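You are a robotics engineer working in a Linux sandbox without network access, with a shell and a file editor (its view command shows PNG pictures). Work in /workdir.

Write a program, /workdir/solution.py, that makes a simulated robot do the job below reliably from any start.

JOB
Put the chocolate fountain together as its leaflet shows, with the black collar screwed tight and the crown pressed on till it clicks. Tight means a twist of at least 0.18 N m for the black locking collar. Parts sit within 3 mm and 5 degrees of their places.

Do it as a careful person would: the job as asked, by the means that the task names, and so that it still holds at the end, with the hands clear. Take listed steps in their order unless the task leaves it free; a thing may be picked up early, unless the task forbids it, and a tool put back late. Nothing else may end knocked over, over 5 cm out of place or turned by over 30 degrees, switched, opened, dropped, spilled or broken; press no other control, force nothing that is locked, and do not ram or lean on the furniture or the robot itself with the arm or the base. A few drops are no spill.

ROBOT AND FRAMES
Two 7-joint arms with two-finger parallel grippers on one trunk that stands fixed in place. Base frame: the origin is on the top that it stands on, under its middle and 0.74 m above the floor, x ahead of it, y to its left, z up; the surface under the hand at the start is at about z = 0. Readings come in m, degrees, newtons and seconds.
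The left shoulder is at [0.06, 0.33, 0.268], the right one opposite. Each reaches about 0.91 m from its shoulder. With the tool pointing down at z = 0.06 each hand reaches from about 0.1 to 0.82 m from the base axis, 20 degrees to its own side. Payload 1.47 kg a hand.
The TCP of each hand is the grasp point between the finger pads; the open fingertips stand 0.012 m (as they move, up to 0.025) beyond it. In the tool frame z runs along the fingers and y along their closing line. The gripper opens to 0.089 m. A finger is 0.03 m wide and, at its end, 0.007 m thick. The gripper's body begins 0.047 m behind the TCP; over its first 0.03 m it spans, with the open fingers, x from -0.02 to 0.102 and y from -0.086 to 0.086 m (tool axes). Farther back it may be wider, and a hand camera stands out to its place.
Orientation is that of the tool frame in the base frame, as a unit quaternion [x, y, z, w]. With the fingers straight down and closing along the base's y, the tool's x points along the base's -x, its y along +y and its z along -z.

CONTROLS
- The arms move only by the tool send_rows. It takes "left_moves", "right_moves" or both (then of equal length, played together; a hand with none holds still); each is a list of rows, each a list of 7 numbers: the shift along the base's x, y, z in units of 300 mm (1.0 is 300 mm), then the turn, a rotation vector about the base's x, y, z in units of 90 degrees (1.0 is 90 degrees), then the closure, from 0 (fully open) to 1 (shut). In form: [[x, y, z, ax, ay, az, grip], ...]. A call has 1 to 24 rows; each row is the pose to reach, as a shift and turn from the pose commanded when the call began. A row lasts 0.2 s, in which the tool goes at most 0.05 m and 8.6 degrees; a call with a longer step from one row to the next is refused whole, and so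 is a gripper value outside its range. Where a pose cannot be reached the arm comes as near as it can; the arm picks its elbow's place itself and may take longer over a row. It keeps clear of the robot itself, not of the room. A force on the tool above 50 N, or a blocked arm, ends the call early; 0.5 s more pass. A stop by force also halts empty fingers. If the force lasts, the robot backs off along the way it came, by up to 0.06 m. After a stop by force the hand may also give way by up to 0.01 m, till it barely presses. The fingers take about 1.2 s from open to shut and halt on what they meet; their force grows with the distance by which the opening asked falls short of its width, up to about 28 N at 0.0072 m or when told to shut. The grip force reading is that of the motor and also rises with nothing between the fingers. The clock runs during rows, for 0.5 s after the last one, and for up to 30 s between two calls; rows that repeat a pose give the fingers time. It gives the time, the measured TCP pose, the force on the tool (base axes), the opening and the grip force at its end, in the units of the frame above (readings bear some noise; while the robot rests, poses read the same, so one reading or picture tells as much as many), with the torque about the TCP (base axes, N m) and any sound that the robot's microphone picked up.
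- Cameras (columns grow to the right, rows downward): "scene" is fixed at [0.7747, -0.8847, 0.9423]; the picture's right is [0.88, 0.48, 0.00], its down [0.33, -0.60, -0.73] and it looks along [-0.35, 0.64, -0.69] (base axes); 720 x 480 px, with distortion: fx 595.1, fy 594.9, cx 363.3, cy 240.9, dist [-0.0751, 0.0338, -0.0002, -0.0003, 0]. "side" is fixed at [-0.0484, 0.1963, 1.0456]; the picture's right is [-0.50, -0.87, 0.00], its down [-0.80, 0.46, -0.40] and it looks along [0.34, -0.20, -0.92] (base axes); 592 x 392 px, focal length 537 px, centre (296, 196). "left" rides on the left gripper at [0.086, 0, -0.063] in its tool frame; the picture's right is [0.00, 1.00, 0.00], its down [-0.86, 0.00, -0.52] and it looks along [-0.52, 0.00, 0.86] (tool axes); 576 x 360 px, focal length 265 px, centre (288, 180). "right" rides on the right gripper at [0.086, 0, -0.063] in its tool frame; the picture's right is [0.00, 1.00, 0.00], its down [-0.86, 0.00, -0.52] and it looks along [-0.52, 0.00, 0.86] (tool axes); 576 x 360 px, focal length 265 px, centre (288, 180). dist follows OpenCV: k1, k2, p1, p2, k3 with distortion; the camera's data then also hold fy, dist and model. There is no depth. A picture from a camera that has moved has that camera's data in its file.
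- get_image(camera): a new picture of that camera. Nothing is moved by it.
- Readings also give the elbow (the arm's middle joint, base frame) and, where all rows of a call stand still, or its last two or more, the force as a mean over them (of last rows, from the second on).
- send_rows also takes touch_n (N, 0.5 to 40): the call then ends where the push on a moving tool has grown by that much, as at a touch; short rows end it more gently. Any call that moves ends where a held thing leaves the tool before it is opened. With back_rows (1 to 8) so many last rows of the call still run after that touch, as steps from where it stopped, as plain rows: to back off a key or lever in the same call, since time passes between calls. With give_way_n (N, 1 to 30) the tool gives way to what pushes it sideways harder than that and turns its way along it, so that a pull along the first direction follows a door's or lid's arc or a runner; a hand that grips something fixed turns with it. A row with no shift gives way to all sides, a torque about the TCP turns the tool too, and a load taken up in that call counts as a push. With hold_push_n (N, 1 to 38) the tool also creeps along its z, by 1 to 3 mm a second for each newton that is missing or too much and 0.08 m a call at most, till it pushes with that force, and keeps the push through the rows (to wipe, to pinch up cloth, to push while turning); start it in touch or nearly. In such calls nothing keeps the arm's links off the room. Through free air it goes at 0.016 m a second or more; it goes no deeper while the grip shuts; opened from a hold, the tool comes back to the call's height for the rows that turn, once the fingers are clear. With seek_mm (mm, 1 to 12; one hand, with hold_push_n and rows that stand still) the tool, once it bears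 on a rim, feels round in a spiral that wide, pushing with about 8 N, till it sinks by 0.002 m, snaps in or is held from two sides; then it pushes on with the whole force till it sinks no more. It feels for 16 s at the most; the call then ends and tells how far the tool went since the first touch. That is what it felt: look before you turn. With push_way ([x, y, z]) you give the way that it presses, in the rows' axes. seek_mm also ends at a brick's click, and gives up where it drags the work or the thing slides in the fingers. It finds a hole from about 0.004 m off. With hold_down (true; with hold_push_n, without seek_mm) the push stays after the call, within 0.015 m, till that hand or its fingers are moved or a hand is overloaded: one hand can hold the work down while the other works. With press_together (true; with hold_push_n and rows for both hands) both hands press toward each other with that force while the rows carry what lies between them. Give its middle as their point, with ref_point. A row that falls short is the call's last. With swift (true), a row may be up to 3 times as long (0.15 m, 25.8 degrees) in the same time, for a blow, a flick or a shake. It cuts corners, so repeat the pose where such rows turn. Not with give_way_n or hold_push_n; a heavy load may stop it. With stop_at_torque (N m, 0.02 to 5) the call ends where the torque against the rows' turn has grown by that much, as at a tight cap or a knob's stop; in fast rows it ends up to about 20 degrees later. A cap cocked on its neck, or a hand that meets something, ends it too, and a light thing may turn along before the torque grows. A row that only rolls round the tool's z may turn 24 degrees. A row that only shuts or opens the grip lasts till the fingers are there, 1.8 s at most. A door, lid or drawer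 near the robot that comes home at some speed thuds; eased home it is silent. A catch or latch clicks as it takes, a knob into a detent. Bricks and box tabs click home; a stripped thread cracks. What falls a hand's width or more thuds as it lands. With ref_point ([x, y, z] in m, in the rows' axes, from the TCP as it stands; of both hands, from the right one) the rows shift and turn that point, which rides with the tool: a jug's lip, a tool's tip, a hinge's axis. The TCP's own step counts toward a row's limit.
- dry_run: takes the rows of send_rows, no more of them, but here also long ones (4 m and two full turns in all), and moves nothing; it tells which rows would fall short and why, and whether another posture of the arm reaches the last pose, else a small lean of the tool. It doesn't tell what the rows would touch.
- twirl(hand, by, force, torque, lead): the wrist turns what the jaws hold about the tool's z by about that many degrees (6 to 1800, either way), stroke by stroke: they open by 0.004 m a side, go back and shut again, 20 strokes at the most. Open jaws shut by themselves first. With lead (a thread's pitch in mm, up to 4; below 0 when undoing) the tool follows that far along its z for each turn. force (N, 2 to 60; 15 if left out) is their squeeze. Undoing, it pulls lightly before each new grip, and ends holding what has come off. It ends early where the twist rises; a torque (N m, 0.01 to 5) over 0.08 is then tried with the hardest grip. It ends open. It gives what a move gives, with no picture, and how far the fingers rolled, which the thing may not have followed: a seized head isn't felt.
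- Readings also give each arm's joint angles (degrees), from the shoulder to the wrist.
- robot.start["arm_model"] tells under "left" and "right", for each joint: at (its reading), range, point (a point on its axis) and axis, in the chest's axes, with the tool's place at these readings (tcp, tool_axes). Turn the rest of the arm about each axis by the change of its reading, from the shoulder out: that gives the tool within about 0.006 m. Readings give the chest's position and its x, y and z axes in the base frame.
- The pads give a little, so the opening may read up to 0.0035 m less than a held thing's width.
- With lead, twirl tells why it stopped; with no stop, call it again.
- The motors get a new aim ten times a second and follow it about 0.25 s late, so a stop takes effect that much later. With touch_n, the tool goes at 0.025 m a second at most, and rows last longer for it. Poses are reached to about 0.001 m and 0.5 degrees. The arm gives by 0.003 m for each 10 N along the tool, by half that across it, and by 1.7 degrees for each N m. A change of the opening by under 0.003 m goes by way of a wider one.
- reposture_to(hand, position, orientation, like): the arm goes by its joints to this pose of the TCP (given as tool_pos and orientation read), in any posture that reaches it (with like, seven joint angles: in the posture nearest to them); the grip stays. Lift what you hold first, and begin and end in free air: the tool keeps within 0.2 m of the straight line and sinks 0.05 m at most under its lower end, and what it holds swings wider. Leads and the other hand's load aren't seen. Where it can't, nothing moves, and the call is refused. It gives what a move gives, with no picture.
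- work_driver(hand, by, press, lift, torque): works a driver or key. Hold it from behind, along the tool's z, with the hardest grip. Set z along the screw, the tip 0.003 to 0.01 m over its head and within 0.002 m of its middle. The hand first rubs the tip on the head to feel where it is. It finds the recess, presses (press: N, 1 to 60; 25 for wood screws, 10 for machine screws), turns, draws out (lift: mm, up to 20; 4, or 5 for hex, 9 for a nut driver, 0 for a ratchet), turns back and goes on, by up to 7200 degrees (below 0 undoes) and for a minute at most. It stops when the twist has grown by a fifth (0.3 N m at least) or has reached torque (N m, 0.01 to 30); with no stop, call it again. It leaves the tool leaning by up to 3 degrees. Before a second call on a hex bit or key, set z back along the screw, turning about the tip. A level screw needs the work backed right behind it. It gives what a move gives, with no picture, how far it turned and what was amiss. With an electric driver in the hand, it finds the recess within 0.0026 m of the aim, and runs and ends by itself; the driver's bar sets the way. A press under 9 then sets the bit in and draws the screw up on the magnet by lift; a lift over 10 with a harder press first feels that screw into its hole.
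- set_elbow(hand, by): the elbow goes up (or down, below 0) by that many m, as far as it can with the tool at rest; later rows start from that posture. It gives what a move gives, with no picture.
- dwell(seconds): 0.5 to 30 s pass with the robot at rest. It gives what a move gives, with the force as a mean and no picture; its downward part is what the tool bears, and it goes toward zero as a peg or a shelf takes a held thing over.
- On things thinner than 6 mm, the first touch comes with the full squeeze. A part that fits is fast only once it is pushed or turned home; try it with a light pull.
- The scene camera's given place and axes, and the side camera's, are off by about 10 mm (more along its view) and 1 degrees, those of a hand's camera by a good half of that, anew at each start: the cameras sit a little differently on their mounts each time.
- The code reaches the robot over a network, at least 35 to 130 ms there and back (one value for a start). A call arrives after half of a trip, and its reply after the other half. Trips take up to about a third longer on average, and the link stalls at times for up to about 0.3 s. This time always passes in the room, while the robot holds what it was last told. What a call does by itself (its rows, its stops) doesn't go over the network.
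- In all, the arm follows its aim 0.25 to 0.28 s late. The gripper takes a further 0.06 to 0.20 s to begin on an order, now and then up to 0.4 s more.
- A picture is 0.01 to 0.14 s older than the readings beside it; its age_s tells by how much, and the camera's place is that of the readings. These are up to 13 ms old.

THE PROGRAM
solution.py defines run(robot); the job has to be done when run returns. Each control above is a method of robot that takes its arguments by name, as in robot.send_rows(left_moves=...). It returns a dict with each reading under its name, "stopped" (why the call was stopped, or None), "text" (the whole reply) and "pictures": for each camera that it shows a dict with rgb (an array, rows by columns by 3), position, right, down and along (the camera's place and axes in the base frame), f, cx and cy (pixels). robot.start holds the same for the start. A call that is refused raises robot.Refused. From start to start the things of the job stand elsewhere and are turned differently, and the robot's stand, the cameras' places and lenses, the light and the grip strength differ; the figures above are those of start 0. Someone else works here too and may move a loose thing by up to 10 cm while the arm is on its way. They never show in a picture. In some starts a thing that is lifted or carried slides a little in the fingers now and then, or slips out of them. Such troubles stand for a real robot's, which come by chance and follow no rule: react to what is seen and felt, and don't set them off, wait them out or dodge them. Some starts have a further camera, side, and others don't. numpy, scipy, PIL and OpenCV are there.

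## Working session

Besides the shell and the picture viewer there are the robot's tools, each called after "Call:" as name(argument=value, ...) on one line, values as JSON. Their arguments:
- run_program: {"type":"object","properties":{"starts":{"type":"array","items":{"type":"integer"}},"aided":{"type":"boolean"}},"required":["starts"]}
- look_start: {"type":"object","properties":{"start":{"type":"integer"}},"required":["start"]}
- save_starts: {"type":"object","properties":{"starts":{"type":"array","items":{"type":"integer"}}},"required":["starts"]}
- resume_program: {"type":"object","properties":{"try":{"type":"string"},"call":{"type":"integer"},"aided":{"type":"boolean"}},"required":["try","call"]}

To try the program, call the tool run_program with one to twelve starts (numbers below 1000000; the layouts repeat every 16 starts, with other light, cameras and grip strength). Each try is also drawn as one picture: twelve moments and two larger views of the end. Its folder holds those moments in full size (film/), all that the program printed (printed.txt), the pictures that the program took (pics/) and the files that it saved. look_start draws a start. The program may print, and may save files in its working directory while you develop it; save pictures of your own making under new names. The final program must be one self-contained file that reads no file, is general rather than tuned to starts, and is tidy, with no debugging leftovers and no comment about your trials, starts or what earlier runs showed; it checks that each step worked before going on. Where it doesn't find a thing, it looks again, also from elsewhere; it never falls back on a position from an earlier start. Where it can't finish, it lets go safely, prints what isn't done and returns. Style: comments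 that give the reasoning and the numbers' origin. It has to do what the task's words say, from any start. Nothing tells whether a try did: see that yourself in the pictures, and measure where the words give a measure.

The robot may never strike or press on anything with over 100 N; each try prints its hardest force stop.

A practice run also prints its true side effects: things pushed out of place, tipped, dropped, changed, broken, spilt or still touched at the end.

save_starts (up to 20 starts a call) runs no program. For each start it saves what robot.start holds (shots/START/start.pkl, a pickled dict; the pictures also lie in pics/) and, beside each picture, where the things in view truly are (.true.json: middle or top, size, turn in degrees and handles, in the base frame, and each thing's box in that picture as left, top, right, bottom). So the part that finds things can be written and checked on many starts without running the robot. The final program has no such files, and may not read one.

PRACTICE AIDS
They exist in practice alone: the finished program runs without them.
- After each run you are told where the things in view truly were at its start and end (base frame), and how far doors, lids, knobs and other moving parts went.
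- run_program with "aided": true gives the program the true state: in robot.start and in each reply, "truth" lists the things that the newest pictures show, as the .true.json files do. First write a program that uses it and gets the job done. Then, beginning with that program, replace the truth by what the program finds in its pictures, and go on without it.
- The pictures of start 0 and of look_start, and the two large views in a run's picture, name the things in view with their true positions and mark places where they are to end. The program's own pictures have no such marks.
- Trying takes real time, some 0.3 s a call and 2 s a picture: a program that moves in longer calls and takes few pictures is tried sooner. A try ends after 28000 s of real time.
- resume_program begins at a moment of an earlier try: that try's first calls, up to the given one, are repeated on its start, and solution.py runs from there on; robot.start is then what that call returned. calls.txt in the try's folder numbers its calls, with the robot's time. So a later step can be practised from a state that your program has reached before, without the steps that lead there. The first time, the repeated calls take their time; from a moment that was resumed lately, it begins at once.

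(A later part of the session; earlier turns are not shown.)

```bash
cd /workdir; cat src/a_head.py src/b_arm.py src/c_shape.py
```

```text
"""Assemble the chocolate fountain as its leaflet shows.

Order: sealing ring, basin, locking collar (screwed tight), auger, tower, large, medium and small
tier, crown (pressed till it clicks). All of them are round and go down one axis with about 0.6 mm
of play, so each is handled alike: find it by its outline, grip it, measure it in the fingers,
lower it by feel, and look that it sits. Lengths are in m and angles in degrees unless noted.
"""
import collections
import contextlib
import functools
import itertools
import time

import cv2
import numpy as np
from scipy import ndimage
from scipy.spatial import distance_matrix
from scipy.spatial.transform import Rotation

UP = np.array([0.0, 0.0, 1.0])
HANDS = ("right", "left")
OTHER = {"right": "left", "left": "right"}


class Trouble(Exception):
    """A step did not go as planned."""


class Blocked(Trouble):
    """A move was not made: no free way was found, or the robot refused it."""


# ---------------------------------------------------------------------------------- geometry

def unit(v):
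    return np.asarray(v, float) / np.linalg.norm(v, axis=-1, keepdims=True)


def turn(vector):
    """Rotation matrix of a rotation vector given in radians."""
    return Rotation.from_rotvec(vector).as_matrix()


def rot_z(angle):
    c, s = np.cos(np.radians(angle)), np.sin(np.radians(angle))
    o = np.zeros_like(c)
    return np.stack([c, -s, o, s, c, o, o, o, o + 1], -1).reshape(np.shape(angle) + (3, 3))


def rot_y(angle):
    c, s = np.cos(np.radians(angle)), np.sin(np.radians(angle))
    o = np.zeros_like(c)
    return np.stack([c, o, s, o, o + 1, o, -s, o, c], -1).reshape(np.shape(angle) + (3, 3))


def angle_between(a, b):
    return np.degrees(np.arctan2(np.linalg.norm(np.cross(a, b)), np.dot(a, b)))


def swing(a, b):
    """The smallest rotation that takes direction a to direction b."""
    normal = np.cross(a, b)
    if np.linalg.norm(normal) < 1e-9:
        normal = np.cross(a, [0.6, 0.8, 0.0])
    return turn(unit(normal) * np.radians(angle_between(a, b)))


class Pose:
    """A place p and axes R (as columns). A part's pose has p at its foot and z along its axis."""

    def __init__(self, p=(0, 0, 0), R=np.eye(3)):
        self.p, self.R = np.array(p, float), np.array(R, float)

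    def __mul__(self, other):
        return Pose(self.p + self.R @ other.p, self.R @ other.R)

    def inverse(self):
        return Pose(-self.p @ self.R, self.R.T)

    def to_world(self, points):
        return np.asarray(points) @ self.R.T + self.p

    def to_local(self, points):
        return (np.asarray(points) - self.p) @ self.R

    def moved(self, shift):
        return Pose(self.p + shift, self.R)

    def turned(self, rotation, about):
        return Pose(about + rotation @ (self.p - about), rotation @ self.R)

    @property
    def axis(self):
        return self.R[:, 2]


def around(part, tool):
    """A tool pose given in a round part's frame, turned about its axis in steps of 15 degrees."""
    return [part * Pose(R=rot_z(float(way))) * tool for way in range(0, 360, 15)]


def tool_axes(heading, lean=0.0):
    """Fingers down with the camera looking toward heading; lean swings the fingers that way too."""
    return rot_z(heading) @ rot_y(180.0 - lean)


# ------------------------------------------------------------------------------------- the arms
# The right arm as robot.start["arm_model"] gives it, turned back to all joints at zero: its axes
# run z, y, z, y, z, y, z. The left arm is its mirror image.

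SHOULDER = np.array([0.06, -0.33, 0.268])
UPPER_ARM = np.array([0.0525, 0.0, 0.293])
FOREARM = np.array([-0.0775, 0.0, 0.3425])
WRIST = np.array([-0.076, 0.0, 0.2468])
MIRROR = {"right": np.array([1.0, 1.0, 1.0]), "left": np.array([1.0, -1.0, 1.0])}
TOOL_AT_ZERO = np.diag([-1.0, -1.0, 1.0])
# Plans keep to elbow-up postures well inside the joints' ranges. There the arm cannot meet itself,
# so the robot has no reason to swap a planned posture for another one far away.
JOINT_LOW = np.array([-70.0, -70, -100, 30, -125, -70, -167])
JOINT_HIGH = np.array([150.0, 95, 100, 158, 125, 150, 167])

# The links' shells as capsules (from, to, radius; mm in each link's frame), as pictures show them.
LINK_SHELLS = (
    [((0, 0, 0), (0, 30, 0), 50)],
    [((0, 85, 0), (0, 80, 130), 46), ((0, 40, 140), (0, 0, 150), 47), ((0, 0, 190), (0, 0, 190), 47)],
    [((15, 0, 230), (52, 15, 293), 48), ((52, -20, 293), (52, -20, 293), 47)],
    [((0, -78, 0), (-77, -75, 107), 45), ((-77, -35, 112), (-77, 0, 117), 45),
     ((-77, 0, 150), (-77, 0, 177), 44)],
    [((0, 0, -130), (0, -10, -115), 44), ((0, -45, -85), (0, -62, -35), 33), ((0, -55, 0), (0, -20, 0), 42)],
    [((0, 10, 0), (-76, 0, 0), 48), ((-76, 0, 35), (-76, 0, 90), 48)],
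)
# The gripper's body, the box on its back, and the camera on its stalk (mm, tool frame).
HAND_SHELLS = [((0, -28, -69), (0, 28, -69), 26), ((0, -22, -95), (0, 22, -95), 33),
               ((0, -10, -130), (0, 10, -130), 41), ((-45, 0, -92), (-45, 0, -108), 21),
               ((45, 0, -117), (80, 0, -92), 9), ((94, 0, -83), (94, 0, -83), 21)]
FULL_GAP = 0.089
CAMERA_MOUNT = Pose((0.086, 0.0, -0.063), rot_y(-31.15) @ rot_z(90.0))


def balls(capsules):
    """Rows (x, y, z, radius) in m of balls strung along capsules given in mm."""
    rows = [[*centre, radius] for a, b, radius in capsules
            for centre in np.linspace(a, b, int(np.ceil(np.linalg.norm(np.subtract(a, b)) / radius)) + 1)]
    return np.array(rows) / 1000


LINK_BALLS = [balls(shells) for shells in LINK_SHELLS]
LINK_OF_BALL = np.concatenate([[i] * len(b) for i, b in enumerate(LINK_BALLS)])
LINK_RADII = np.concatenate(LINK_BALLS)[:, 3]


def fingertip(gap):
    """How far the fingertips stand beyond the TCP: they swing on links of 55 mm, 12 mm when open."""
    sideways = 0.0355 - (FULL_GAP - gap) / 2
    return 0.012 + np.sqrt(0.055 ** 2 - sideways ** 2) - 0.042


@functools.lru_cache(maxsize=64)
def hand_balls(gap):
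    """The gripper as balls in the tool frame, with the fingers this far apart."""
    tip, inner = 1000 * fingertip(gap), 500 * gap
    knuckle = (52 + 0.38 * 1000 * gap - 5, -38 - 0.3 * 1000 * gap)
    capsules = list(HAND_SHELLS)
    for side in (1, -1):
        for back, thick in ((3.5, 3.5), (9, 3.5), (17, 6), (27, 6), (37, 6)):
            y, x = side * (inner + thick), 16 - thick
            capsules.append(((-x, y, tip - back), (x, y, tip - back), thick))
        capsules.append(((0, side * (inner + 12), tip - 48), (0, side * knuckle[0], knuckle[1]), 12))
    return balls(capsules)


def link_frames(q):
    """Axes and origins of the right arm's seven links for joint angles q (any leading shape)."""
    q = np.asarray(q, float)
    axes = [rot_z(q[..., 0])]
    for j in range(1, 7):
        axes.append(axes[-1] @ (rot_y if j % 2 else rot_z)(q[..., j]))
    shoulder = np.broadcast_to(SHOULDER, q.shape[:-1] + (3,))
    elbow = shoulder + axes[2] @ UPPER_ARM
    wrist = elbow + axes[3] @ FOREARM
    return axes, [shoulder, shoulder, shoulder, elbow, wrist, wrist, wrist + axes[5] @ WRIST]


def mirrored(hand, p, R):
    m = MIRROR[hand]
    return p * m, R * m * m[:, None]


def forward(hand, q):
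    """Place and axes of the tool."""
    axes, origins = link_frames(q)
    return mirrored(hand, origins[6], axes[6] @ TOOL_AT_ZERO)


def arm_centres(hand, q):
    axes, origins = link_frames(q)
    return np.concatenate([origins[i][..., None, :] + b[:, :3] @ np.swapaxes(axes[i], -1, -2)
                           for i, b in enumerate(LINK_BALLS)], -2) * MIRROR[hand]


def joint_distance(a, b):
    """How far apart postures are, in degrees; the wrist's joints swing less and so count less."""
    return np.linalg.norm((a - b) * [1, 1, 1, 1, 0.7, 0.7, 0.4], axis=-1)


def postures(hand, tools):
    """Joint angles that put the tool at these poses, and which pose each set belongs to.

    There is a set for every 4 degrees of the last joint. That joint fixes the wrist point, whose
    distance from the shoulder fixes the elbow, and the forearm must stand square to the wrist's hinge.
    """
    which, q7 = (v.ravel() for v in np.meshgrid(np.arange(len(tools)), np.arange(-164.0, 165.0, 4.0)))
    p, R = mirrored(hand, np.array([t.p for t in tools])[which], np.array([t.R for t in tools])[which])
    R6 = R @ TOOL_AT_ZERO @ rot_z(-q7)
    reach, hinge = p - R6 @ WRIST - SHOULDER, R6[:, :, 1]
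    a, b = np.linalg.norm(UPPER_ARM), np.linalg.norm(FOREARM)
    found = []
    with np.errstate(invalid="ignore", divide="ignore"):
        bend = np.arccos(((reach ** 2).sum(1) - a * a - b * b) / (2 * a * b))
        q4 = np.degrees(bend + np.arctan2(UPPER_ARM[0], UPPER_ARM[2]) - np.arctan2(FOREARM[0], FOREARM[2]))
        in_forearm = rot_y(-q4) @ UPPER_ARM + FOREARM
        flat = reach - (reach * hinge).sum(1, keepdims=True) * hinge
        cosine = in_forearm[:, 2:] / np.linalg.norm(flat, axis=1, keepdims=True)
        for elbow_side in (1, -1):
            z = cosine * unit(flat) + elbow_side * np.sqrt(1 - cosine ** 2) * np.cross(hinge, unit(flat))
            x = (reach - in_forearm[:, 2:] * z) / in_forearm[:, :1]
            R4 = np.stack([x, np.cross(z, x), z], -1)
            R3, rest = R4 @ rot_y(-q4), np.swapaxes(R4, 1, 2) @ R6
            for s in (1, -1):
                q1, q2, q3, q5, q6 = np.degrees([
                    np.arctan2(s * R3[:, 1, 2], s * R3[:, 0, 2]), s * np.arccos(R3[:, 2, 2]),
                    np.arctan2(s * R3[:, 2, 1], -s * R3[:, 2, 0]),
                    np.arctan2(-rest[:, 0, 1], rest[:, 1, 1]), np.arctan2(-rest[:, 2, 0], rest[:, 2, 2])])
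                found.append(np.stack([q1, q2, q3, q4, q5, q6, q7], 1))
        found = np.concatenate(found)
        within = ((found > JOINT_LOW) & (found < JOINT_HIGH)).all(1)
    return found[within], np.tile(which, 4)[within]


def follow(hand, q, tool):
    """The postures on a straight way to this pose with the least joint motion, as rows are played.

    None if the way leaves the joints' ranges or crosses a singular posture.
    """
    p, R = mirrored(hand, tool.p, tool.R)
    p0, R0 = forward("right", q)
    twist = Rotation.from_matrix(R @ R0.T).as_rotvec()
    steps = int(max(np.linalg.norm(p - p0) / 0.012, np.linalg.norm(twist) / 0.08)) + 1
    way = [np.array(q, float)]
    for share in np.arange(1, steps + 1) / steps:
        q, aim = way[-1], turn(twist * share) @ R0
        for _ in range(2):
            axes, origins = link_frames(q)
            hinges = np.array([axes[j][:, 1 if j % 2 else 2] for j in range(7)])
            jacobian = np.hstack([np.cross(hinges, origins[6] - np.array(origins)), hinges]).T
            miss = np.r_[p0 + (p - p0) * share - origins[6],
                         Rotation.from_matrix(aim @ (axes[6] @ TOOL_AT_ZERO).T).as_rotvec()]
            q = q + np.degrees(np.linalg.pinv(jacobian) @ miss)
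        if np.abs(q - way[-1]).max() > 14 or (q < JOINT_LOW - 5).any() or (q > JOINT_HIGH + 3).any():
            return None
        way.append(q)
    return np.array(way)


# ------------------------------------------------------------------------------------ the parts

class Shape:
    """A round part, given by its section: corners (radius, height, trust) in mm, anticlockwise.

    Trust is how sharply the edge at that corner, and the flank after it, show in pictures.
    """
    CELL, PAD = 0.00025, 0.02

    def __init__(self, colour, corners):
        corners = np.array(corners, float)
        self.colour, self.section, self.trust = colour, corners[:, :2] / 1000, corners[:, 2]
        self.radius, self.height = self.section.max(0)
        self.flanks = np.roll(self.section, -1, 0) - self.section
        self.normals = unit(self.flanks[:, ::-1] * [1, -1])
        size = np.int32((np.array([self.height + self.PAD, self.radius]) + self.PAD) / self.CELL)
        solid = cv2.fillPoly(np.zeros(size, np.uint8),
                             [np.int32(np.round((self.section + [0, self.PAD]) / self.CELL))], 1)
        self.depth = (ndimage.distance_transform_edt(solid == 0)
                      - ndimage.distance_transform_edt(solid)) * self.CELL
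        self.middle = UP * self.height / 2
        self.cover, self.body = self.balls(), self.inner_points(60)

    def distance(self, points):
        """Signed distance from the part's surface, for points in its frame."""
        r = np.hypot(points[..., 0], points[..., 1]) / self.CELL
        z = (points[..., 2] + self.PAD) / self.CELL
        column, row = np.minimum(r, self.depth.shape[1] - 1), np.clip(z, 0, self.depth.shape[0] - 1)
        near = self.depth[np.int32(row + 0.49), np.int32(column + 0.49)]
        beyond = np.hypot(r - column, z - row) * self.CELL
        return np.where(beyond > 0, np.hypot(beyond + self.PAD, np.sqrt(np.abs(near ** 2 - self.PAD ** 2))), near)

    def hides(self, points, eye):
        """Which points (in the part's frame) its body hides from the eye."""
        ways = unit(eye - points)
        nearest = ((self.middle - points) * ways).sum(1)
        span = np.hypot(self.radius, self.height / 2)
        hidden = np.linalg.norm(points + nearest[:, None] * ways - self.middle, axis=1) < span
        first = np.maximum(nearest[hidden] - span, 0.001)
        last = np.clip(nearest[hidden] + span, first, np.linalg.norm(eye - points[hidden], axis=1))
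        along = np.linspace(first, last, int(span / 0.001) + 10, axis=1)[..., None]
        hidden[hidden] = self.distance(points[hidden, None] + along * ways[hidden, None]).min(1) < -0.0006
        return hidden

    def edges(self, eye, spacing):
        """Points, tangents and trust of the sharp rims and the outline that the eye sees."""
        found = []
        bearing, away = np.arctan2(eye[1], eye[0]), np.hypot(eye[0], eye[1]) + 1e-9
        for i in np.flatnonzero(self.trust):
            (r, z), before, normal, flank = self.section[i], self.normals[i - 1], self.normals[i], self.flanks[i]
            if r > 0 and before[0] * normal[1] - before[1] * normal[0] > 0:
                phi = np.linspace(0, 2 * np.pi, int(2 * np.pi * r / spacing) + 6, endpoint=False)
                sight = np.stack([away * np.cos(phi - bearing) - r, np.full_like(phi, eye[2] - z)], 1)
                facing = (sight @ before > 0).astype(int) + (sight @ normal > 0)
                phi = phi[(facing == 1) | ((facing == 2) & (before @ normal < 0.5))]
                c, s = np.cos(phi), np.sin(phi)
                found.append(np.stack([r * c, r * s, z + 0 * c, -s, c, 0 * c, i + 0 * c], 1))
            grazing = normal[0] * r - normal[1] * (eye[2] - z)
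            if r > 0 and normal[0] > 0 and abs(grazing) < normal[0] * away:
                count = int(np.linalg.norm(flank) / spacing) + 1
                rz = self.section[i] + (np.arange(count)[:, None] + 0.5) / count * flank
                for phi in bearing + np.array([1, -1]) * np.arccos(grazing / (normal[0] * away)):
                    spread = np.array([[np.cos(phi), np.sin(phi), 0], UP])
                    found.append(np.hstack([rz @ spread, np.tile([*unit(flank) @ spread, i], (count, 1))]))
        found = np.concatenate(found)
        found = found[~self.hides(found[:, :3], eye)]
        return found[:, :3], found[:, 3:6], self.trust[found[:, 6].astype(int)]

    def balls(self):
        """Balls (x, y, z, radius) that cover the part, to carry it clear of other things."""
        rows = []
        for (r, z), flank in zip(self.section, self.flanks):
            for share in np.arange(0, 1, 0.02 / np.linalg.norm(flank)):
                r1, z1 = np.array([r, z]) + share * flank
                phi = np.linspace(0, 2 * np.pi, int(r1 / 0.004) + 1, endpoint=False)
                rows += [(r1 * np.cos(a), r1 * np.sin(a), z1, 0.003) for a in phi]
        rows = np.array(rows)
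        return rows[np.unique(np.round(rows[:, :3] / 0.018), axis=0, return_index=True)[1]]

    def inner_points(self, count):
        """Points spread evenly through the part's material: from any side they show its colour."""
        row, column = np.nonzero(self.depth < -0.0008)
        share = np.cumsum(column + 1.0) / np.sum(column + 1.0)
        chosen = np.searchsorted(share, (np.arange(count) + 0.5) / count)
        r, phi = column[chosen] * self.CELL, 2.4 * np.arange(count)  # 2.4 radians: the golden angle
        return np.stack([r * np.cos(phi), r * np.sin(phi), row[chosen] * self.CELL - self.PAD], 1)

    def resting(self, tilt, heading):
        """Its pose when it rests on z = 0, tilted toward this heading, with its middle over the origin."""
        R = rot_z(float(heading)) @ rot_y(float(tilt))
        lowest = (self.section[:, 1] * R[2, 2] - self.section[:, 0] * abs(R[2, 0])).min()
        return Pose(-(R @ self.middle) * [1, 1, 0] - UP * lowest, R)


def tier(skirt, bore, height):
    """A dome with a neck of 12 mm on top, whose wall is 3.9 mm thick."""
    neck, rise = bore + 3.9, height - 12
    dome = [(neck + (skirt - neck) * r, rise * z) for r, z in ((1, 0), (0.93, 0.32), (0.71, 0.66), (0.35, 0.92))]
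    return Shape("steel", [(*corner, 0.3) for corner in dome]
                 + [(neck, rise, 0.5), (neck, height, 0.7), (bore, height, 1), (bore, rise - 2, 0)]
                 + [(r - 2.5, max(z - 2, 0), 0) for r, z in dome[::-1]])


# The sections were measured in close pictures of the parts, to about 0.3 mm.
SHAPES = {
    "base": Shape("brown", [(0, 4, 0), (70, 4, 0), (70, 9, 0.3), (70, 58, 0.5), (68.3, 64, 0.5), (62, 68, 0.5),
                            (30, 75, 0.2), (11.1, 75, 1), (11.1, 98, 0.5), (9.5, 99, 0), (3.7, 99, 1),
                            (3.7, 119, 0.5), (0, 119, 0)]),
    "ring": Shape("red", [(11.7, 0, 0.5), (20.9, 0, 1), (20.9, 6, 1), (11.7, 6, 0.5)]),
    "basin": Shape("steel", [(11.6, 0, 0.3), (55, 0, 0), (72, 9, 0), (82, 22, 0), (85, 30, 0), (88.1, 31, 0.7),
                             (88.1, 32.6, 1), (83.6, 32.6, 0.5), (79, 23, 0), (69, 11, 0), (53, 3, 0), (11.6, 3, 1)]),
    "collar": Shape("black", [(11.5, 0, 0.3), (17.6, 0, 1), (17.6, 15, 1), (11.5, 15, 0.5)]),
    "auger": Shape("cream", [(0, 0, 0), (12, 0, 1), (12, 21, 0.7), (4.8, 21, 0.7), (4.8, 128, 1), (0, 128, 0)]),
    "tower": Shape("steel", [(19, 0, 0.7), (23.5, 0, 1), (23.5, 44, 0.5), (20.8, 44, 1), (20.8, 83, 0.5),
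                             (18.2, 83, 1), (18.2, 119, 0.5), (15.6, 119, 1), (15.6, 150, 1), (13, 150, 1),
                             (13, 22, 0), (19, 18, 0)]),
    "large tier": tier(63, 21.4, 31),
    "medium tier": tier(51.5, 18.8, 30),
    "small tier": tier(39.5, 16.3, 28),
    "crown": Shape("dark", [(16.3, 0, 0.3), (20.3, 0, 0.7), (20.3, 12, 0.7), (26.9, 24, 1), (24.5, 24, 0),
                            (20.5, 15, 0), (16.3, 15, 0.3)]),
}
# What the arms keep clear of: the auger with its flights, and the base with its knob on any side.
BULKS = dict(SHAPES, auger=Shape("cream", [(0, 0, 0), (12, 0, 0), (12, 128, 0), (0, 128, 0)]),
             base=Shape("brown", [(0, 0, 0), (82, 0, 0), (82, 48, 0), (70, 50, 0), (68, 64, 0), (30, 74.5, 0),
                                  (11, 74.5, 0), (11, 99, 0), (4, 99, 0), (4, 119, 0), (0, 119, 0)]))
```

```bash
cd /workdir; cat src/d_vision.py src/e_room.py
```

```text
# --------------------------------------------------------------------------------------- seeing

# Colours as (log red/green, log blue/green, mean log level): their middles and spreads under the
# room's lights. Steel mirrors what is round it, so it spreads the most.
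COLOURS = {"teal": ((-0.44, 0.07, 4.5), (0.08, 0.06, 0.5)), "red": ((1.15, -0.08, 4.25), (0.22, 0.09, 0.4)),
           "steel": ((-0.01, -0.03, 4.85), (0.07, 0.055, 0.5)), "cream": ((0.03, -0.11, 4.95), (0.05, 0.05, 0.4)),
           "black": ((0.04, -0.03, 2.7), (0.08, 0.08, 0.4)), "dark": ((0.36, -0.12, 3.0), (0.18, 0.11, 0.36)),
           "brown": ((0.5, -0.22, 3.95), (0.11, 0.11, 0.35))}
# Pieces of a finger's outline (mm; across, outward from the pad, beyond the tip).
FINGER_EDGES = (((-15.5, 0.4, -28), (-15.5, 0.4, -5)), ((-11, 0.75, 0), (11, 0.75, 0)),
                ((14.5, 3, -1.1), (14.5, 7, -1.1)), ((15, 7.3, -11), (15, 7.3, -3)))
# A hand camera's stated pose is steady to 0.15 mm and 0.04 degrees, its mount off by 6 mm and 0.6.
VIEW_NOISE = np.array([0.00015] * 3 + [0.0007] * 3)
MOUNT_ERROR = np.array([0.006] * 3 + [0.01] * 3)
# A part's match is 0.45 to 0.85 where it is; look-alikes reach 0.48.
LIKELY, CERTAIN = 0.42, 0.54
# The ways a part may be off, as columns of shift (m) and tilt (radians) about its middle.
ANY_WAY = np.diag([0.004] * 3 + [0.15] * 3)
LEVEL_SHIFT = ANY_WAY[:, :2]


class View:
    """A hand camera's picture. mounts[hand] is where that camera truly sits, from its stated pose."""

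    def __init__(self, picture, hand, gap, robot_balls, mounts):
        self.rgb, self.hand, self.gap, self.mounts = picture["rgb"], hand, gap, mounts
        u, _, vt = np.linalg.svd(np.stack([picture["right"], picture["down"], picture["along"]], 1))
        self.stated = Pose(picture["position"], u @ vt)
        self.tool = self.stated * CAMERA_MOUNT.inverse()
        # The stated centre counts from the picture's corner, OpenCV from the first pixel's middle.
        self.focal, self.centre = picture["f"], np.array([picture["cx"], picture["cy"]]) - 0.5
        self.robot_balls = robot_balls
        # Dividing by the brightness round about lifts the dark parts' edges, which are sharp but faint.
        smooth = cv2.GaussianBlur(np.float32(self.rgb), (0, 0), 0.6)
        light = np.sqrt(cv2.GaussianBlur(smooth.mean(2), (0, 0), 4) / 64 + 0.08)[..., None]
        self.slopes = [cv2.Sobel(smooth, -1, 1 - k, k, scale=1 / 8) / light for k in (0, 1)]
        red, green, blue = np.moveaxis(np.log(cv2.GaussianBlur(smooth, (0, 0), 0.8) + 10), -1, 0)
        self.tints = np.stack([red - green, blue - green, (red + green + blue) / 3], -1)
        self.refresh()

    def refresh(self):
        """Take up the newest calibration, and note how far each pixel sees before it meets the robot."""
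        self.eye = self.stated * self.mounts[self.hand]
        rays, centres = unit(self.rays(4)), self.eye.to_local(self.robot_balls[:, :3])
        along = np.float32(rays) @ np.float32(centres.T)
        meets = along > np.sqrt(np.abs((centres ** 2).sum(1) - self.robot_balls[:, 3] ** 2))
        self.free = np.float32(np.where(meets, along, 9).min(-1) * rays[..., 2]).repeat(4, 0).repeat(4, 1)
        tip, inner = fingertip(self.gap), self.gap / 2
        for side, (thick, end) in itertools.product((1, -1), ((0.008, tip), (0.011, tip - 0.011), (0.03, tip - 0.05))):
            box = itertools.product((-0.017, 0.017), side * np.array([inner - 0.0004, inner + thick + 0.001]),
                                    (end + 0.001, -0.047))
            corners = self.project(self.tool.to_world(list(box)))[0]
            cv2.fillConvexPoly(self.free, cv2.convexHull(np.int32(np.round(corners))), 0)
        self.free[[0, 1, -2, -1]] = self.free[:, [0, 1, -2, -1]] = 0

    def project(self, points):
        local = self.eye.to_local(points)
        depth = local[..., 2]
        return local[..., :2] / np.maximum(depth, 0.01)[..., None] * self.focal + self.centre, depth

    def rays(self, every):
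        """The rays through the middles of squares of so many pixels, in the camera's frame."""
        row, column = np.indices(np.array(self.rgb.shape[:2]) // every) * every + (every - 1) / 2
        return np.dstack([column - self.centre[0], row - self.centre[1], 0 * row + self.focal])

    def table_spots(self):
        """For each pixel, x and y of the spot where it looks at z = 0."""
        rays = self.rays(1) @ self.eye.R.T
        return self.eye.p[:2] + rays[..., :2] * self.eye.p[2] / np.maximum(-rays[..., 2:], 1e-3)

    def pixels_of(self, points):
        """Rows and columns of these points, and which of them are in view."""
        pixels, depth = self.project(points)
        column, row = np.moveaxis(np.int32(np.clip(pixels + 0.5, 0, np.array(self.free.shape[::-1]) - 1)), -1, 0)
        return (row, column), (self.free[row, column] > depth) & (depth > 0.02)

    def sees(self, points, others=()):
        """Which points are in view; others are (name, pose) of parts that may hide them."""
        seen = self.pixels_of(points)[1]
        for name, pose in others:
            seen[seen] = ~SHAPES[name].hides(pose.to_local(points[seen]), pose.to_local(self.eye.p))
        return seen

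    def likeness(self, pixels, colour):
        """How like this colour the pixels are, 0 to 1; it halves at 2.5 times the colour's spread."""
        middle, spread = np.float32(COLOURS[colour])
        return 1 / (1 + (((self.tints[pixels] - middle) / (2.5 * spread)) ** 2).sum(-1) ** 2)

    def contrast(self, pixels, normals):
        """The change of colour per pixel across edges with these normals, less half that along them."""
        gx, gy = (cv2.remap(s, np.float32(pixels), None, cv2.INTER_LINEAR) for s in self.slopes)
        nx, ny = np.float32(normals.T)[:, :, None, None]
        across, along = gx * nx + gy * ny, gy * nx - gx * ny
        return np.maximum(np.sqrt((across ** 2).sum(-1)) - 0.5 * np.sqrt((along ** 2).sum(-1)), 0)


class Trace:
    """Edges of a model as one view should show them."""
    FAINT = 5.0  # contrast at which an edge counts half; grain and soft shadows stay under it

    def __init__(self, view, points, tangents, trust):
        self.view, self.points, self.trust = view, points, trust
        self.pixels, self.depth = view.project(points)
        ahead = view.project(points + 1e-4 * tangents)[0] - self.pixels + 1e-12
        self.normals = unit(ahead)[:, ::-1] * [1, -1]

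    @classmethod
    def of_part(cls, view, name, pose, others=(), every=2.0):
        """One point for so many pixels of edge."""
        shape, eye = SHAPES[name], pose.to_local(view.eye.p)
        points, tangents, trust = shape.edges(eye, every * np.linalg.norm(eye - shape.middle) / view.focal)
        points, tangents = pose.to_world(points), tangents @ pose.R.T
        keep = view.sees(points, others)
        return cls(view, points[keep], tangents[keep], trust[keep])

    @classmethod
    def of_fingers(cls, view):
        """The straight edges of the open fingers' outline."""
        tip, inner = fingertip(view.gap), view.gap / 2
        points, tangents = [], []
        for side, (a, b) in itertools.product((1, -1), FINGER_EDGES):
            a, b = ((np.array(end) / 1000 + [0, inner, tip]) * [1, side, 1] for end in (a, b))
            points += list(np.linspace(a, b, 10))
            tangents += [unit(b - a)] * 10
        return cls(view, view.tool.to_world(points), np.array(tangents) @ view.tool.R.T, np.ones(len(points)))

    def support(self, shifts):
        """For each shift of the model, the trust of the points that then lie on an edge."""
        if not len(self.points):
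            return np.zeros(len(shifts))
        contrasts = (self.view.contrast(self.view.project(self.points[:, None] + some)[0], self.normals)
                     for some in np.split(shifts, range(300, len(shifts), 300)))
        return np.concatenate([self.trust @ (c / (c + self.FAINT)) for c in contrasts])

    def misses(self, reach):
        """How far (pixels, along the normal) the best edge within reach lies, and its strength (0 to 1)."""
        steps = np.arange(-reach - 0.5, reach + 0.6, 0.5)
        contrast = self.view.contrast(self.pixels[:, None] + steps[:, None] * self.normals[:, None], self.normals)
        before, here, after = contrast[:, :-2], contrast[:, 1:-1], contrast[:, 2:]
        strength = np.where((here > before) & (here >= after), here / (here + self.FAINT), 0)
        best = np.arange(len(here)), np.argmax(strength ** 2 * np.exp(-(steps[1:-1] / reach) ** 2), 1)
        vertex = (after - before)[best] / (4 * (2 * here - before - after)[best] + 1e-6)
        return steps[1:-1][best[1]] + np.clip(vertex, -0.25, 0.25), strength[best]

    def rates(self):
        """Pixels along the normal for each m that a point moves, in base axes."""
        slant = ((self.pixels - self.view.centre) * self.normals).sum(1, keepdims=True)
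        return np.hstack([self.normals * self.view.focal, -slant]) / self.depth[:, None] @ self.view.eye.R.T


def grid(reach, step, heights=(0.0,)):
    """Level shifts within a disc, at each of the heights."""
    line = np.arange(-int(reach / step), int(reach / step) + 1) * step
    return np.array([s for s in itertools.product(line, line, heights) if np.hypot(s[0], s[1]) <= reach + 1e-9])


def agreement(views, name, pose, others=(), shifts=np.zeros((1, 3)), every=2.0):
    """For each shift of a part, the share of its edges that the pictures bear out."""
    traces = [Trace.of_part(view, name, pose, others, every) for view in views]
    # The added trust keeps a few lucky points of a part that is barely in view from counting.
    return sum(t.support(shifts) for t in traces) / (sum(t.trust.sum() for t in traces) + 16 / every)


def match(views, name, pose, others=()):
    """How well the pictures show this part at this pose, by its edges and its colour, 0 to 1."""
    if name == "tower":  # its flanks mirror the table, so its colour tells little
        return 0.9 * agreement(views, name, pose, others)[0]
    body = pose.to_world(SHAPES[name].body)
    likeness = np.concatenate([view.likeness(view.pixels_of(body)[0], SHAPES[name].colour)[view.sees(body, others)]
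                               for view in views])
    shown = 0.85 if name == "auger" else 1  # its flights, which are not modelled, hide some of its edges
    return agreement(views, name, pose, others)[0] / shown * np.sqrt(likeness.sum() / (len(likeness) + 1))


def adjust(views, poses, doubt, others=(), calibrate=False, reaches=(3, 3, 2, 2, 1.5)):
    """Least squares of the parts' poses (a dict by name) on the views' edges; returns the new poses.

    With calibrate, the cameras' mounts are fitted too, held by the edges of the open fingers.
    """
    poses, free = dict(poses), doubt.shape[1]
    ends = np.cumsum([0] + [free] * len(poses) + [6] * (len(HANDS) + len(views)))
    columns = {key: slice(a, b) for key, a, b in zip([*poses, *HANDS, *views], ends, ends[1:])}
    so_far = np.zeros(ends[-1])
    for reach in reaches:
        normal, pull = np.eye(ends[-1]), -so_far.copy()
        for view, name in itertools.product(views, list(poses) + ["fingers"] * calibrate):
            if name == "fingers":
                trace = Trace.of_fingers(view)
            else:
                trace = Trace.of_part(view, name, poses[name],
                                      list(others) + [item for item in poses.items() if item[0] != name])
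            if not len(trace.points):
                continue
            miss, strength = trace.misses(reach)
            rates, rows = trace.rates(), np.zeros((len(miss), ends[-1]))
            by_eye = -np.hstack([rates @ view.eye.R, np.cross(trace.points - view.eye.p, rates) @ view.eye.R])
            rows[:, columns[view.hand]] = by_eye * MOUNT_ERROR * calibrate
            if name != "fingers":
                lever = trace.points - poses[name].to_world(SHAPES[name].middle)
                rows[:, columns[name]] = np.hstack([rates, np.cross(lever, rates)]) @ doubt
                rows[:, columns[view]] = by_eye * VIEW_NOISE
            weight = trace.trust * strength ** 2 / (1 + (2.5 * miss / reach) ** 2)
            normal += rows.T @ (rows * weight[:, None])
            pull += rows.T @ (weight * miss)
        step = np.linalg.solve(normal, pull)
        for name, pose in poses.items():
            so_far[columns[name]] += step[columns[name]]
            change = doubt @ step[columns[name]]
            poses[name] = pose.turned(turn(change[3:]), pose.to_world(SHAPES[name].middle)).moved(change[:3])
        if calibrate:
            for hand in HANDS:
                change = step[columns[hand]] * MOUNT_ERROR
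                views[0].mounts[hand] *= Pose(change[:3], turn(change[3:]))
            for view in views:
                view.refresh()
    return poses


def fit(views, name, guesses, shifts, doubt, others=()):
    """The pose that suits the pictures best: the best of these guesses and shifts, then adjusted."""
    scores = np.array([agreement(views, name, guess, others, shifts, every=4.0) for guess in guesses])
    best, shift = np.unravel_index(scores.argmax(), scores.shape)
    return adjust(views, {name: guesses[best].moved(shifts[shift])}, doubt, others, reaches=(4, 3, 2, 2, 1.5))[name]


def find_fingers(views):
    """Set the mount of these views' camera roughly, by where its open fingers show."""
    shifts = grid(0.013, 0.0007, np.arange(-0.012, 0.0121, 0.0015))
    support = sum(Trace.of_fingers(view).support(shifts @ view.eye.R.T) for view in views)
    views[0].mounts[views[0].hand] *= Pose(-shifts[support.argmax()])
    for view in views:
        view.refresh()
    adjust(views, {}, LEVEL_SHIFT, calibrate=True)


class ColourMap:
    """Where the views show a colour, in slices over the ground (a grid of points).

    Pixels that look past the ground, at the robot's feet or at the masked clouds of points don't count.
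    """
    CELL, SLICE = 0.004, 0.008

    def __init__(self, views, colour, ground, masked=()):
        self.views, self.colour, self.ground, self.slices = views, colour, ground, {}
        self.masks = []
        for view in views:
            spots = view.table_spots()
            mask = np.uint8(((spots > ground[3, 3, :2]) & (spots < ground[-4, -4, :2])).all(-1))
            for cloud in list(masked) + FLANGES:
                pixels, depth = view.project(cloud)
                if depth.max() > 0.02:
                    hull = cv2.convexHull(np.int32(pixels[depth > 0.02]))
                    cv2.polylines(cv2.fillConvexPoly(mask, hull, 0), [hull], True, 0, 5)
            self.masks.append(mask)

    @classmethod
    def area(cls, low, high):
        """Points at z = 0 that fill a rectangle."""
        x, y = np.meshgrid(*(np.arange(a, b, cls.CELL) for a, b in zip(low, high)), indexing="ij")
        return np.stack([x, y, 0 * x], -1)

    def at(self, height):
        level = int(round(height / self.SLICE))
        if level not in self.slices:
            total, count = 0.0, 0.4  # a point that only one view sees counts less
            for view, mask in zip(self.views, self.masks):
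                pixels, seen = view.pixels_of(self.ground + UP * level * self.SLICE)
                seen = seen * mask[pixels]
                total, count = total + seen * view.likeness(pixels, self.colour), count + seen
            self.slices[level] = np.float32(total / count)
        return self.slices[level]

    def places(self, name, attitudes, count):
        """The poses, among these attitudes all over the ground, at which a part covers most of the colour."""
        shape = SHAPES[name]
        scores = np.array([sum(cv2.warpAffine(self.at(z), np.array([[1, 0, -y / self.CELL], [0, 1, -x / self.CELL]]),
                                              self.ground.shape[1::-1])
                               for x, y, z in attitude.to_world(shape.body)) for attitude in attitudes])
        for _ in range(count):
            k, *cell = np.unravel_index(scores.argmax(), scores.shape)
            if scores.max() < 0.2 * len(shape.body):
                return
            place = self.ground[tuple(cell)]
            yield attitudes[k].moved(place)
            scores[:, np.linalg.norm((self.ground - place)[..., :2], axis=-1) < 0.025] = 0


def find_board(views):
    """The board's middle: where a rectangle of its size holds the most teal."""
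    ground = ColourMap.area((0.0, -0.7), (0.75, 0.7))
    teal = ColourMap(views, "teal", ground).at(BOARD_TOP)
    held = ndimage.uniform_filter(np.minimum(teal, 0.5), np.int32(2 * BOARD_HALF / ColourMap.CELL))
    if held.max() < 0.2:
        raise Trouble("the teal board is not in sight")
    return ground[np.unravel_index(held.argmax(), held.shape)][:2]


def best_views(views, name, pose, others, count, nearest=0.0):
    """The views that show the most of this part from close by, but not closer than nearest."""
    body = pose.to_world(SHAPES[name].body[::3])

    def worth(view):
        away = np.linalg.norm(view.eye.p - body.mean(0))
        return view.sees(body, others).sum() / (away + 3 * max(nearest - away, 0))
    return sorted(views, key=worth, reverse=True)[:count]


def edge_places(views, name, room, count):
    """The upright poses all over the table that the edges in the pictures bear out best, in tiles of 8 cm."""
    found, tile = [], grid(0.057, 0.002)
    tile = tile[np.abs(tile).max(1) <= 0.04]
    for middle in room.ground()[10::20, 10::20].reshape(-1, 3):
        places = (middle + tile)[room.is_open(middle + tile, SHAPES[name].radius)]
        if len(places):
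            places[:, 2] = room.floor(places)
            near = best_views(views, name, Pose(middle), (), 3, nearest=0.3)
            scores = agreement(near, name, Pose(middle), (), places - middle, every=8.0)
            found.append((scores.max(), Pose(places[scores.argmax()])))
    for _, pose in sorted(found, key=lambda item: -item[0])[:count]:
        yield pose


def variants(name, guess):
    """A guess at a loose part's pose, and the poses like it that fitting alone would not reach."""
    middle = guess.to_world(SHAPES[name].middle)
    if guess.axis[2] ** 2 < 0.5:  # it lies: it may point a little aside, or the other way
        return [guess.turned(rot_z(float(way + end)), middle) for way in (0, -4, 4, -8, 8) for end in (0, 180)]
    # It stands: on the table or on the board, and a low part may lean on the board's edge or a neighbour.
    level = guess.turned(swing(guess.axis, UP * np.sign(guess.axis[2])), middle)
    leans = [turn(rot_z(float(way))[0] * 0.25) for way in range(0, 360, 60) if SHAPES[name].height < 0.032]
    return ([guess] + [level.moved(UP * rise) for rise in (0, -BOARD_TOP, BOARD_TOP)]
            + [level.turned(lean, middle).moved(UP * rise) for lean in leans for rise in (-0.004, 0.004)])


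def search(views, name, attitudes, room):
    """Where a part may rest on the table in one of these attitudes: (match, pose), the best first."""
    shape, others, found = SHAPES[name], room.without(name), []
    # The known parts are masked, but a small one could have fallen into the basin or onto the base.
    masked = [pose.to_world(SHAPES[other].cover[:, :3]) for other, pose in others
              if other not in ("base", "basin") or shape.colour in ("steel", "cream")]
    places = list(ColourMap(views, shape.colour, room.ground(), masked + [room.leaflet()]).places(name, attitudes, 7))
    for guess in itertools.chain(places, edge_places(views, name, room, 3) if name == "tower" else ()):
        if any(SHAPES[other].distance(pose.to_local(guess.to_world(shape.body))).min() < -0.012 for other, pose in others):
            continue
        near = best_views(views, name, guess, others, 3)
        pose = fit(near, name, variants(name, guess), grid(0.01 + shape.height / 12, 0.002), ANY_WAY, others)
        found.append((match(views, name, pose, others), pose))
        if found[-1][0] > CERTAIN:
            break
    return sorted(found, key=lambda item: -item[0])


# ------------------------------------------------------------------------------------- the room

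BOARD_HALF, BOARD_TOP = np.array([0.165, 0.4]), 0.009
# From the board's middle: the leaflet's foot is 0.17 m ahead and the fridge's side 0.5 m to the left.
# The fridge's door stands out from that side, from 0.22 m ahead.
LEAFLET_FOOT, FRIDGE_SIDE, FRIDGE_DOOR = 0.17, 0.5, (0.22, 0.44)
TABLE_LOW, TABLE_HIGH = np.array([-0.42, -0.425]), np.array([0.37, 0.425])
# The camera mast between the arms, and the arms' feet, as capsules (from, to, radius).
STAND = [((0, 0, -0.05), (0, 0, 0.03), 0.052), ((0.02, 0, 0.07), (-0.09, 0, 0.07), 0.037),
         ((-0.01, 0, 0.07), (-0.2, 0, 0.8), 0.028)]
FEET = [((0.06, y, -0.05), (0.06, y, top), radius) for y in (-0.33, 0.33) for top, radius in ((0.22, 0.052), (-0.02, 0.072))]
FIXED_BALLS = balls([(np.multiply(a, 1000), np.multiply(b, 1000), 1000 * r - 5) for a, b, r in STAND + FEET[::2]])
FLANGES = [rot_z(np.arange(0.0, 360, 20)) @ [radius, 0, 0.005] + [x, y, 0]
           for x, y, radius in ((0.06, -0.33, 0.068), (0.06, 0.33, 0.068), (0, 0, 0.05))]
LINK_PADDING = 0.012  # the links' shells are known less well than the hand


def capsule_distance(points, capsules):
    distances = []
    for a, b, radius in capsules:
        way = np.subtract(b, a)
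        along = np.clip((points - a) @ way / (way @ way), 0, 1)
        distances.append(np.linalg.norm(points - a - along[..., None] * way, axis=-1) - radius)
    return np.min(distances, 0)


def box_distance(beyond):
    """Signed distance from a box, given how far points lie beyond each pair of its faces."""
    return np.linalg.norm(np.maximum(beyond, 0), axis=-1) + np.minimum(beyond.max(-1), 0)


class Room:
    """The board's middle and the poses of the parts that are not in a hand."""

    def __init__(self, board):
        self.board, self.parts = np.array(board, float), {}
        self.mounted = ["base"]  # the parts that make up the fountain so far, all on one axis
        self.unknown = 0.0  # up to this height things may stand that have not been found
        self.suspects = []  # (name, pose) of where a part that is being looked for might be

    def floor(self, points):
        """Height of the board or the table under these points."""
        return BOARD_TOP * (np.abs(points[..., :2] - self.board) < BOARD_HALF).all(-1)

    def is_open(self, points, margin):
        """Which points lie this far inside the table's free area, before the leaflet and clear of the robot."""
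        low, high = self.board + TABLE_LOW + margin, self.board + [LEAFLET_FOOT + margin, TABLE_HIGH[1]] - margin
        return (((points[..., :2] > low) & (points[..., :2] < high)).all(-1)
                & (capsule_distance(points * [1, 1, 0], STAND + FEET) > margin - 0.005))

    def without(self, *names):
        return [(name, pose) for name, pose in self.parts.items() if name not in names]

    def ground(self):
        """Points all over the table on which a part could rest, the fountain's top included."""
        ground = ColourMap.area(self.board + TABLE_LOW, self.board + TABLE_HIGH)
        ground[..., 2] = self.floor(ground)
        for name, reach, height in (("base", 0.06, 0.073), ("basin", 0.08, 0.003)):
            if name in self.parts:
                pose = self.parts[name]
                ground[np.linalg.norm((ground - pose.p)[..., :2], axis=-1) < reach, 2] = pose.p[2] + height
        return ground

    def leaflet(self):
        """Points over the leaflet's face, and along the back of its stand, 0.2 m behind its foot."""
        section = [(0.405 * z, z) for z in np.linspace(0, 0.27, 6)] + [(0.2, 0)]
        return np.array([[*self.board + [LEAFLET_FOOT + x, y], z] for y in np.linspace(-0.24, 0.24, 9) for x, z in section])

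    def distances(self, points, skip=()):
        """From each point to each obstacle in turn (first axis)."""
        x, y, z = np.moveaxis(points - [*self.board, 0], -1, 0)
        board = box_distance(np.stack([np.abs(x) - BOARD_HALF[0], np.abs(y) - BOARD_HALF[1], z - BOARD_TOP], -1))
        # The leaflet leans back by 22 degrees; it is 0.42 wide, 0.265 high and up to 0.03 off the middle.
        leaflet = box_distance(np.stack([0.375 * z - 0.927 * (x - LEAFLET_FOOT), np.abs(y) - 0.24, z - 0.27], -1))
        fridge = np.minimum(FRIDGE_SIDE - y, box_distance(FRIDGE_DOOR - np.stack([x, y], -1)))
        found = [np.minimum(z - self.unknown, board), fridge, leaflet, capsule_distance(points, STAND),
                 np.minimum(0.42 - x, points[..., 0] + 0.2)]  # cupboards ahead, chairs behind
        return found + [BULKS[name].distance(pose.to_local(points)) for name, pose in self.without(*skip) + self.suspects]
```

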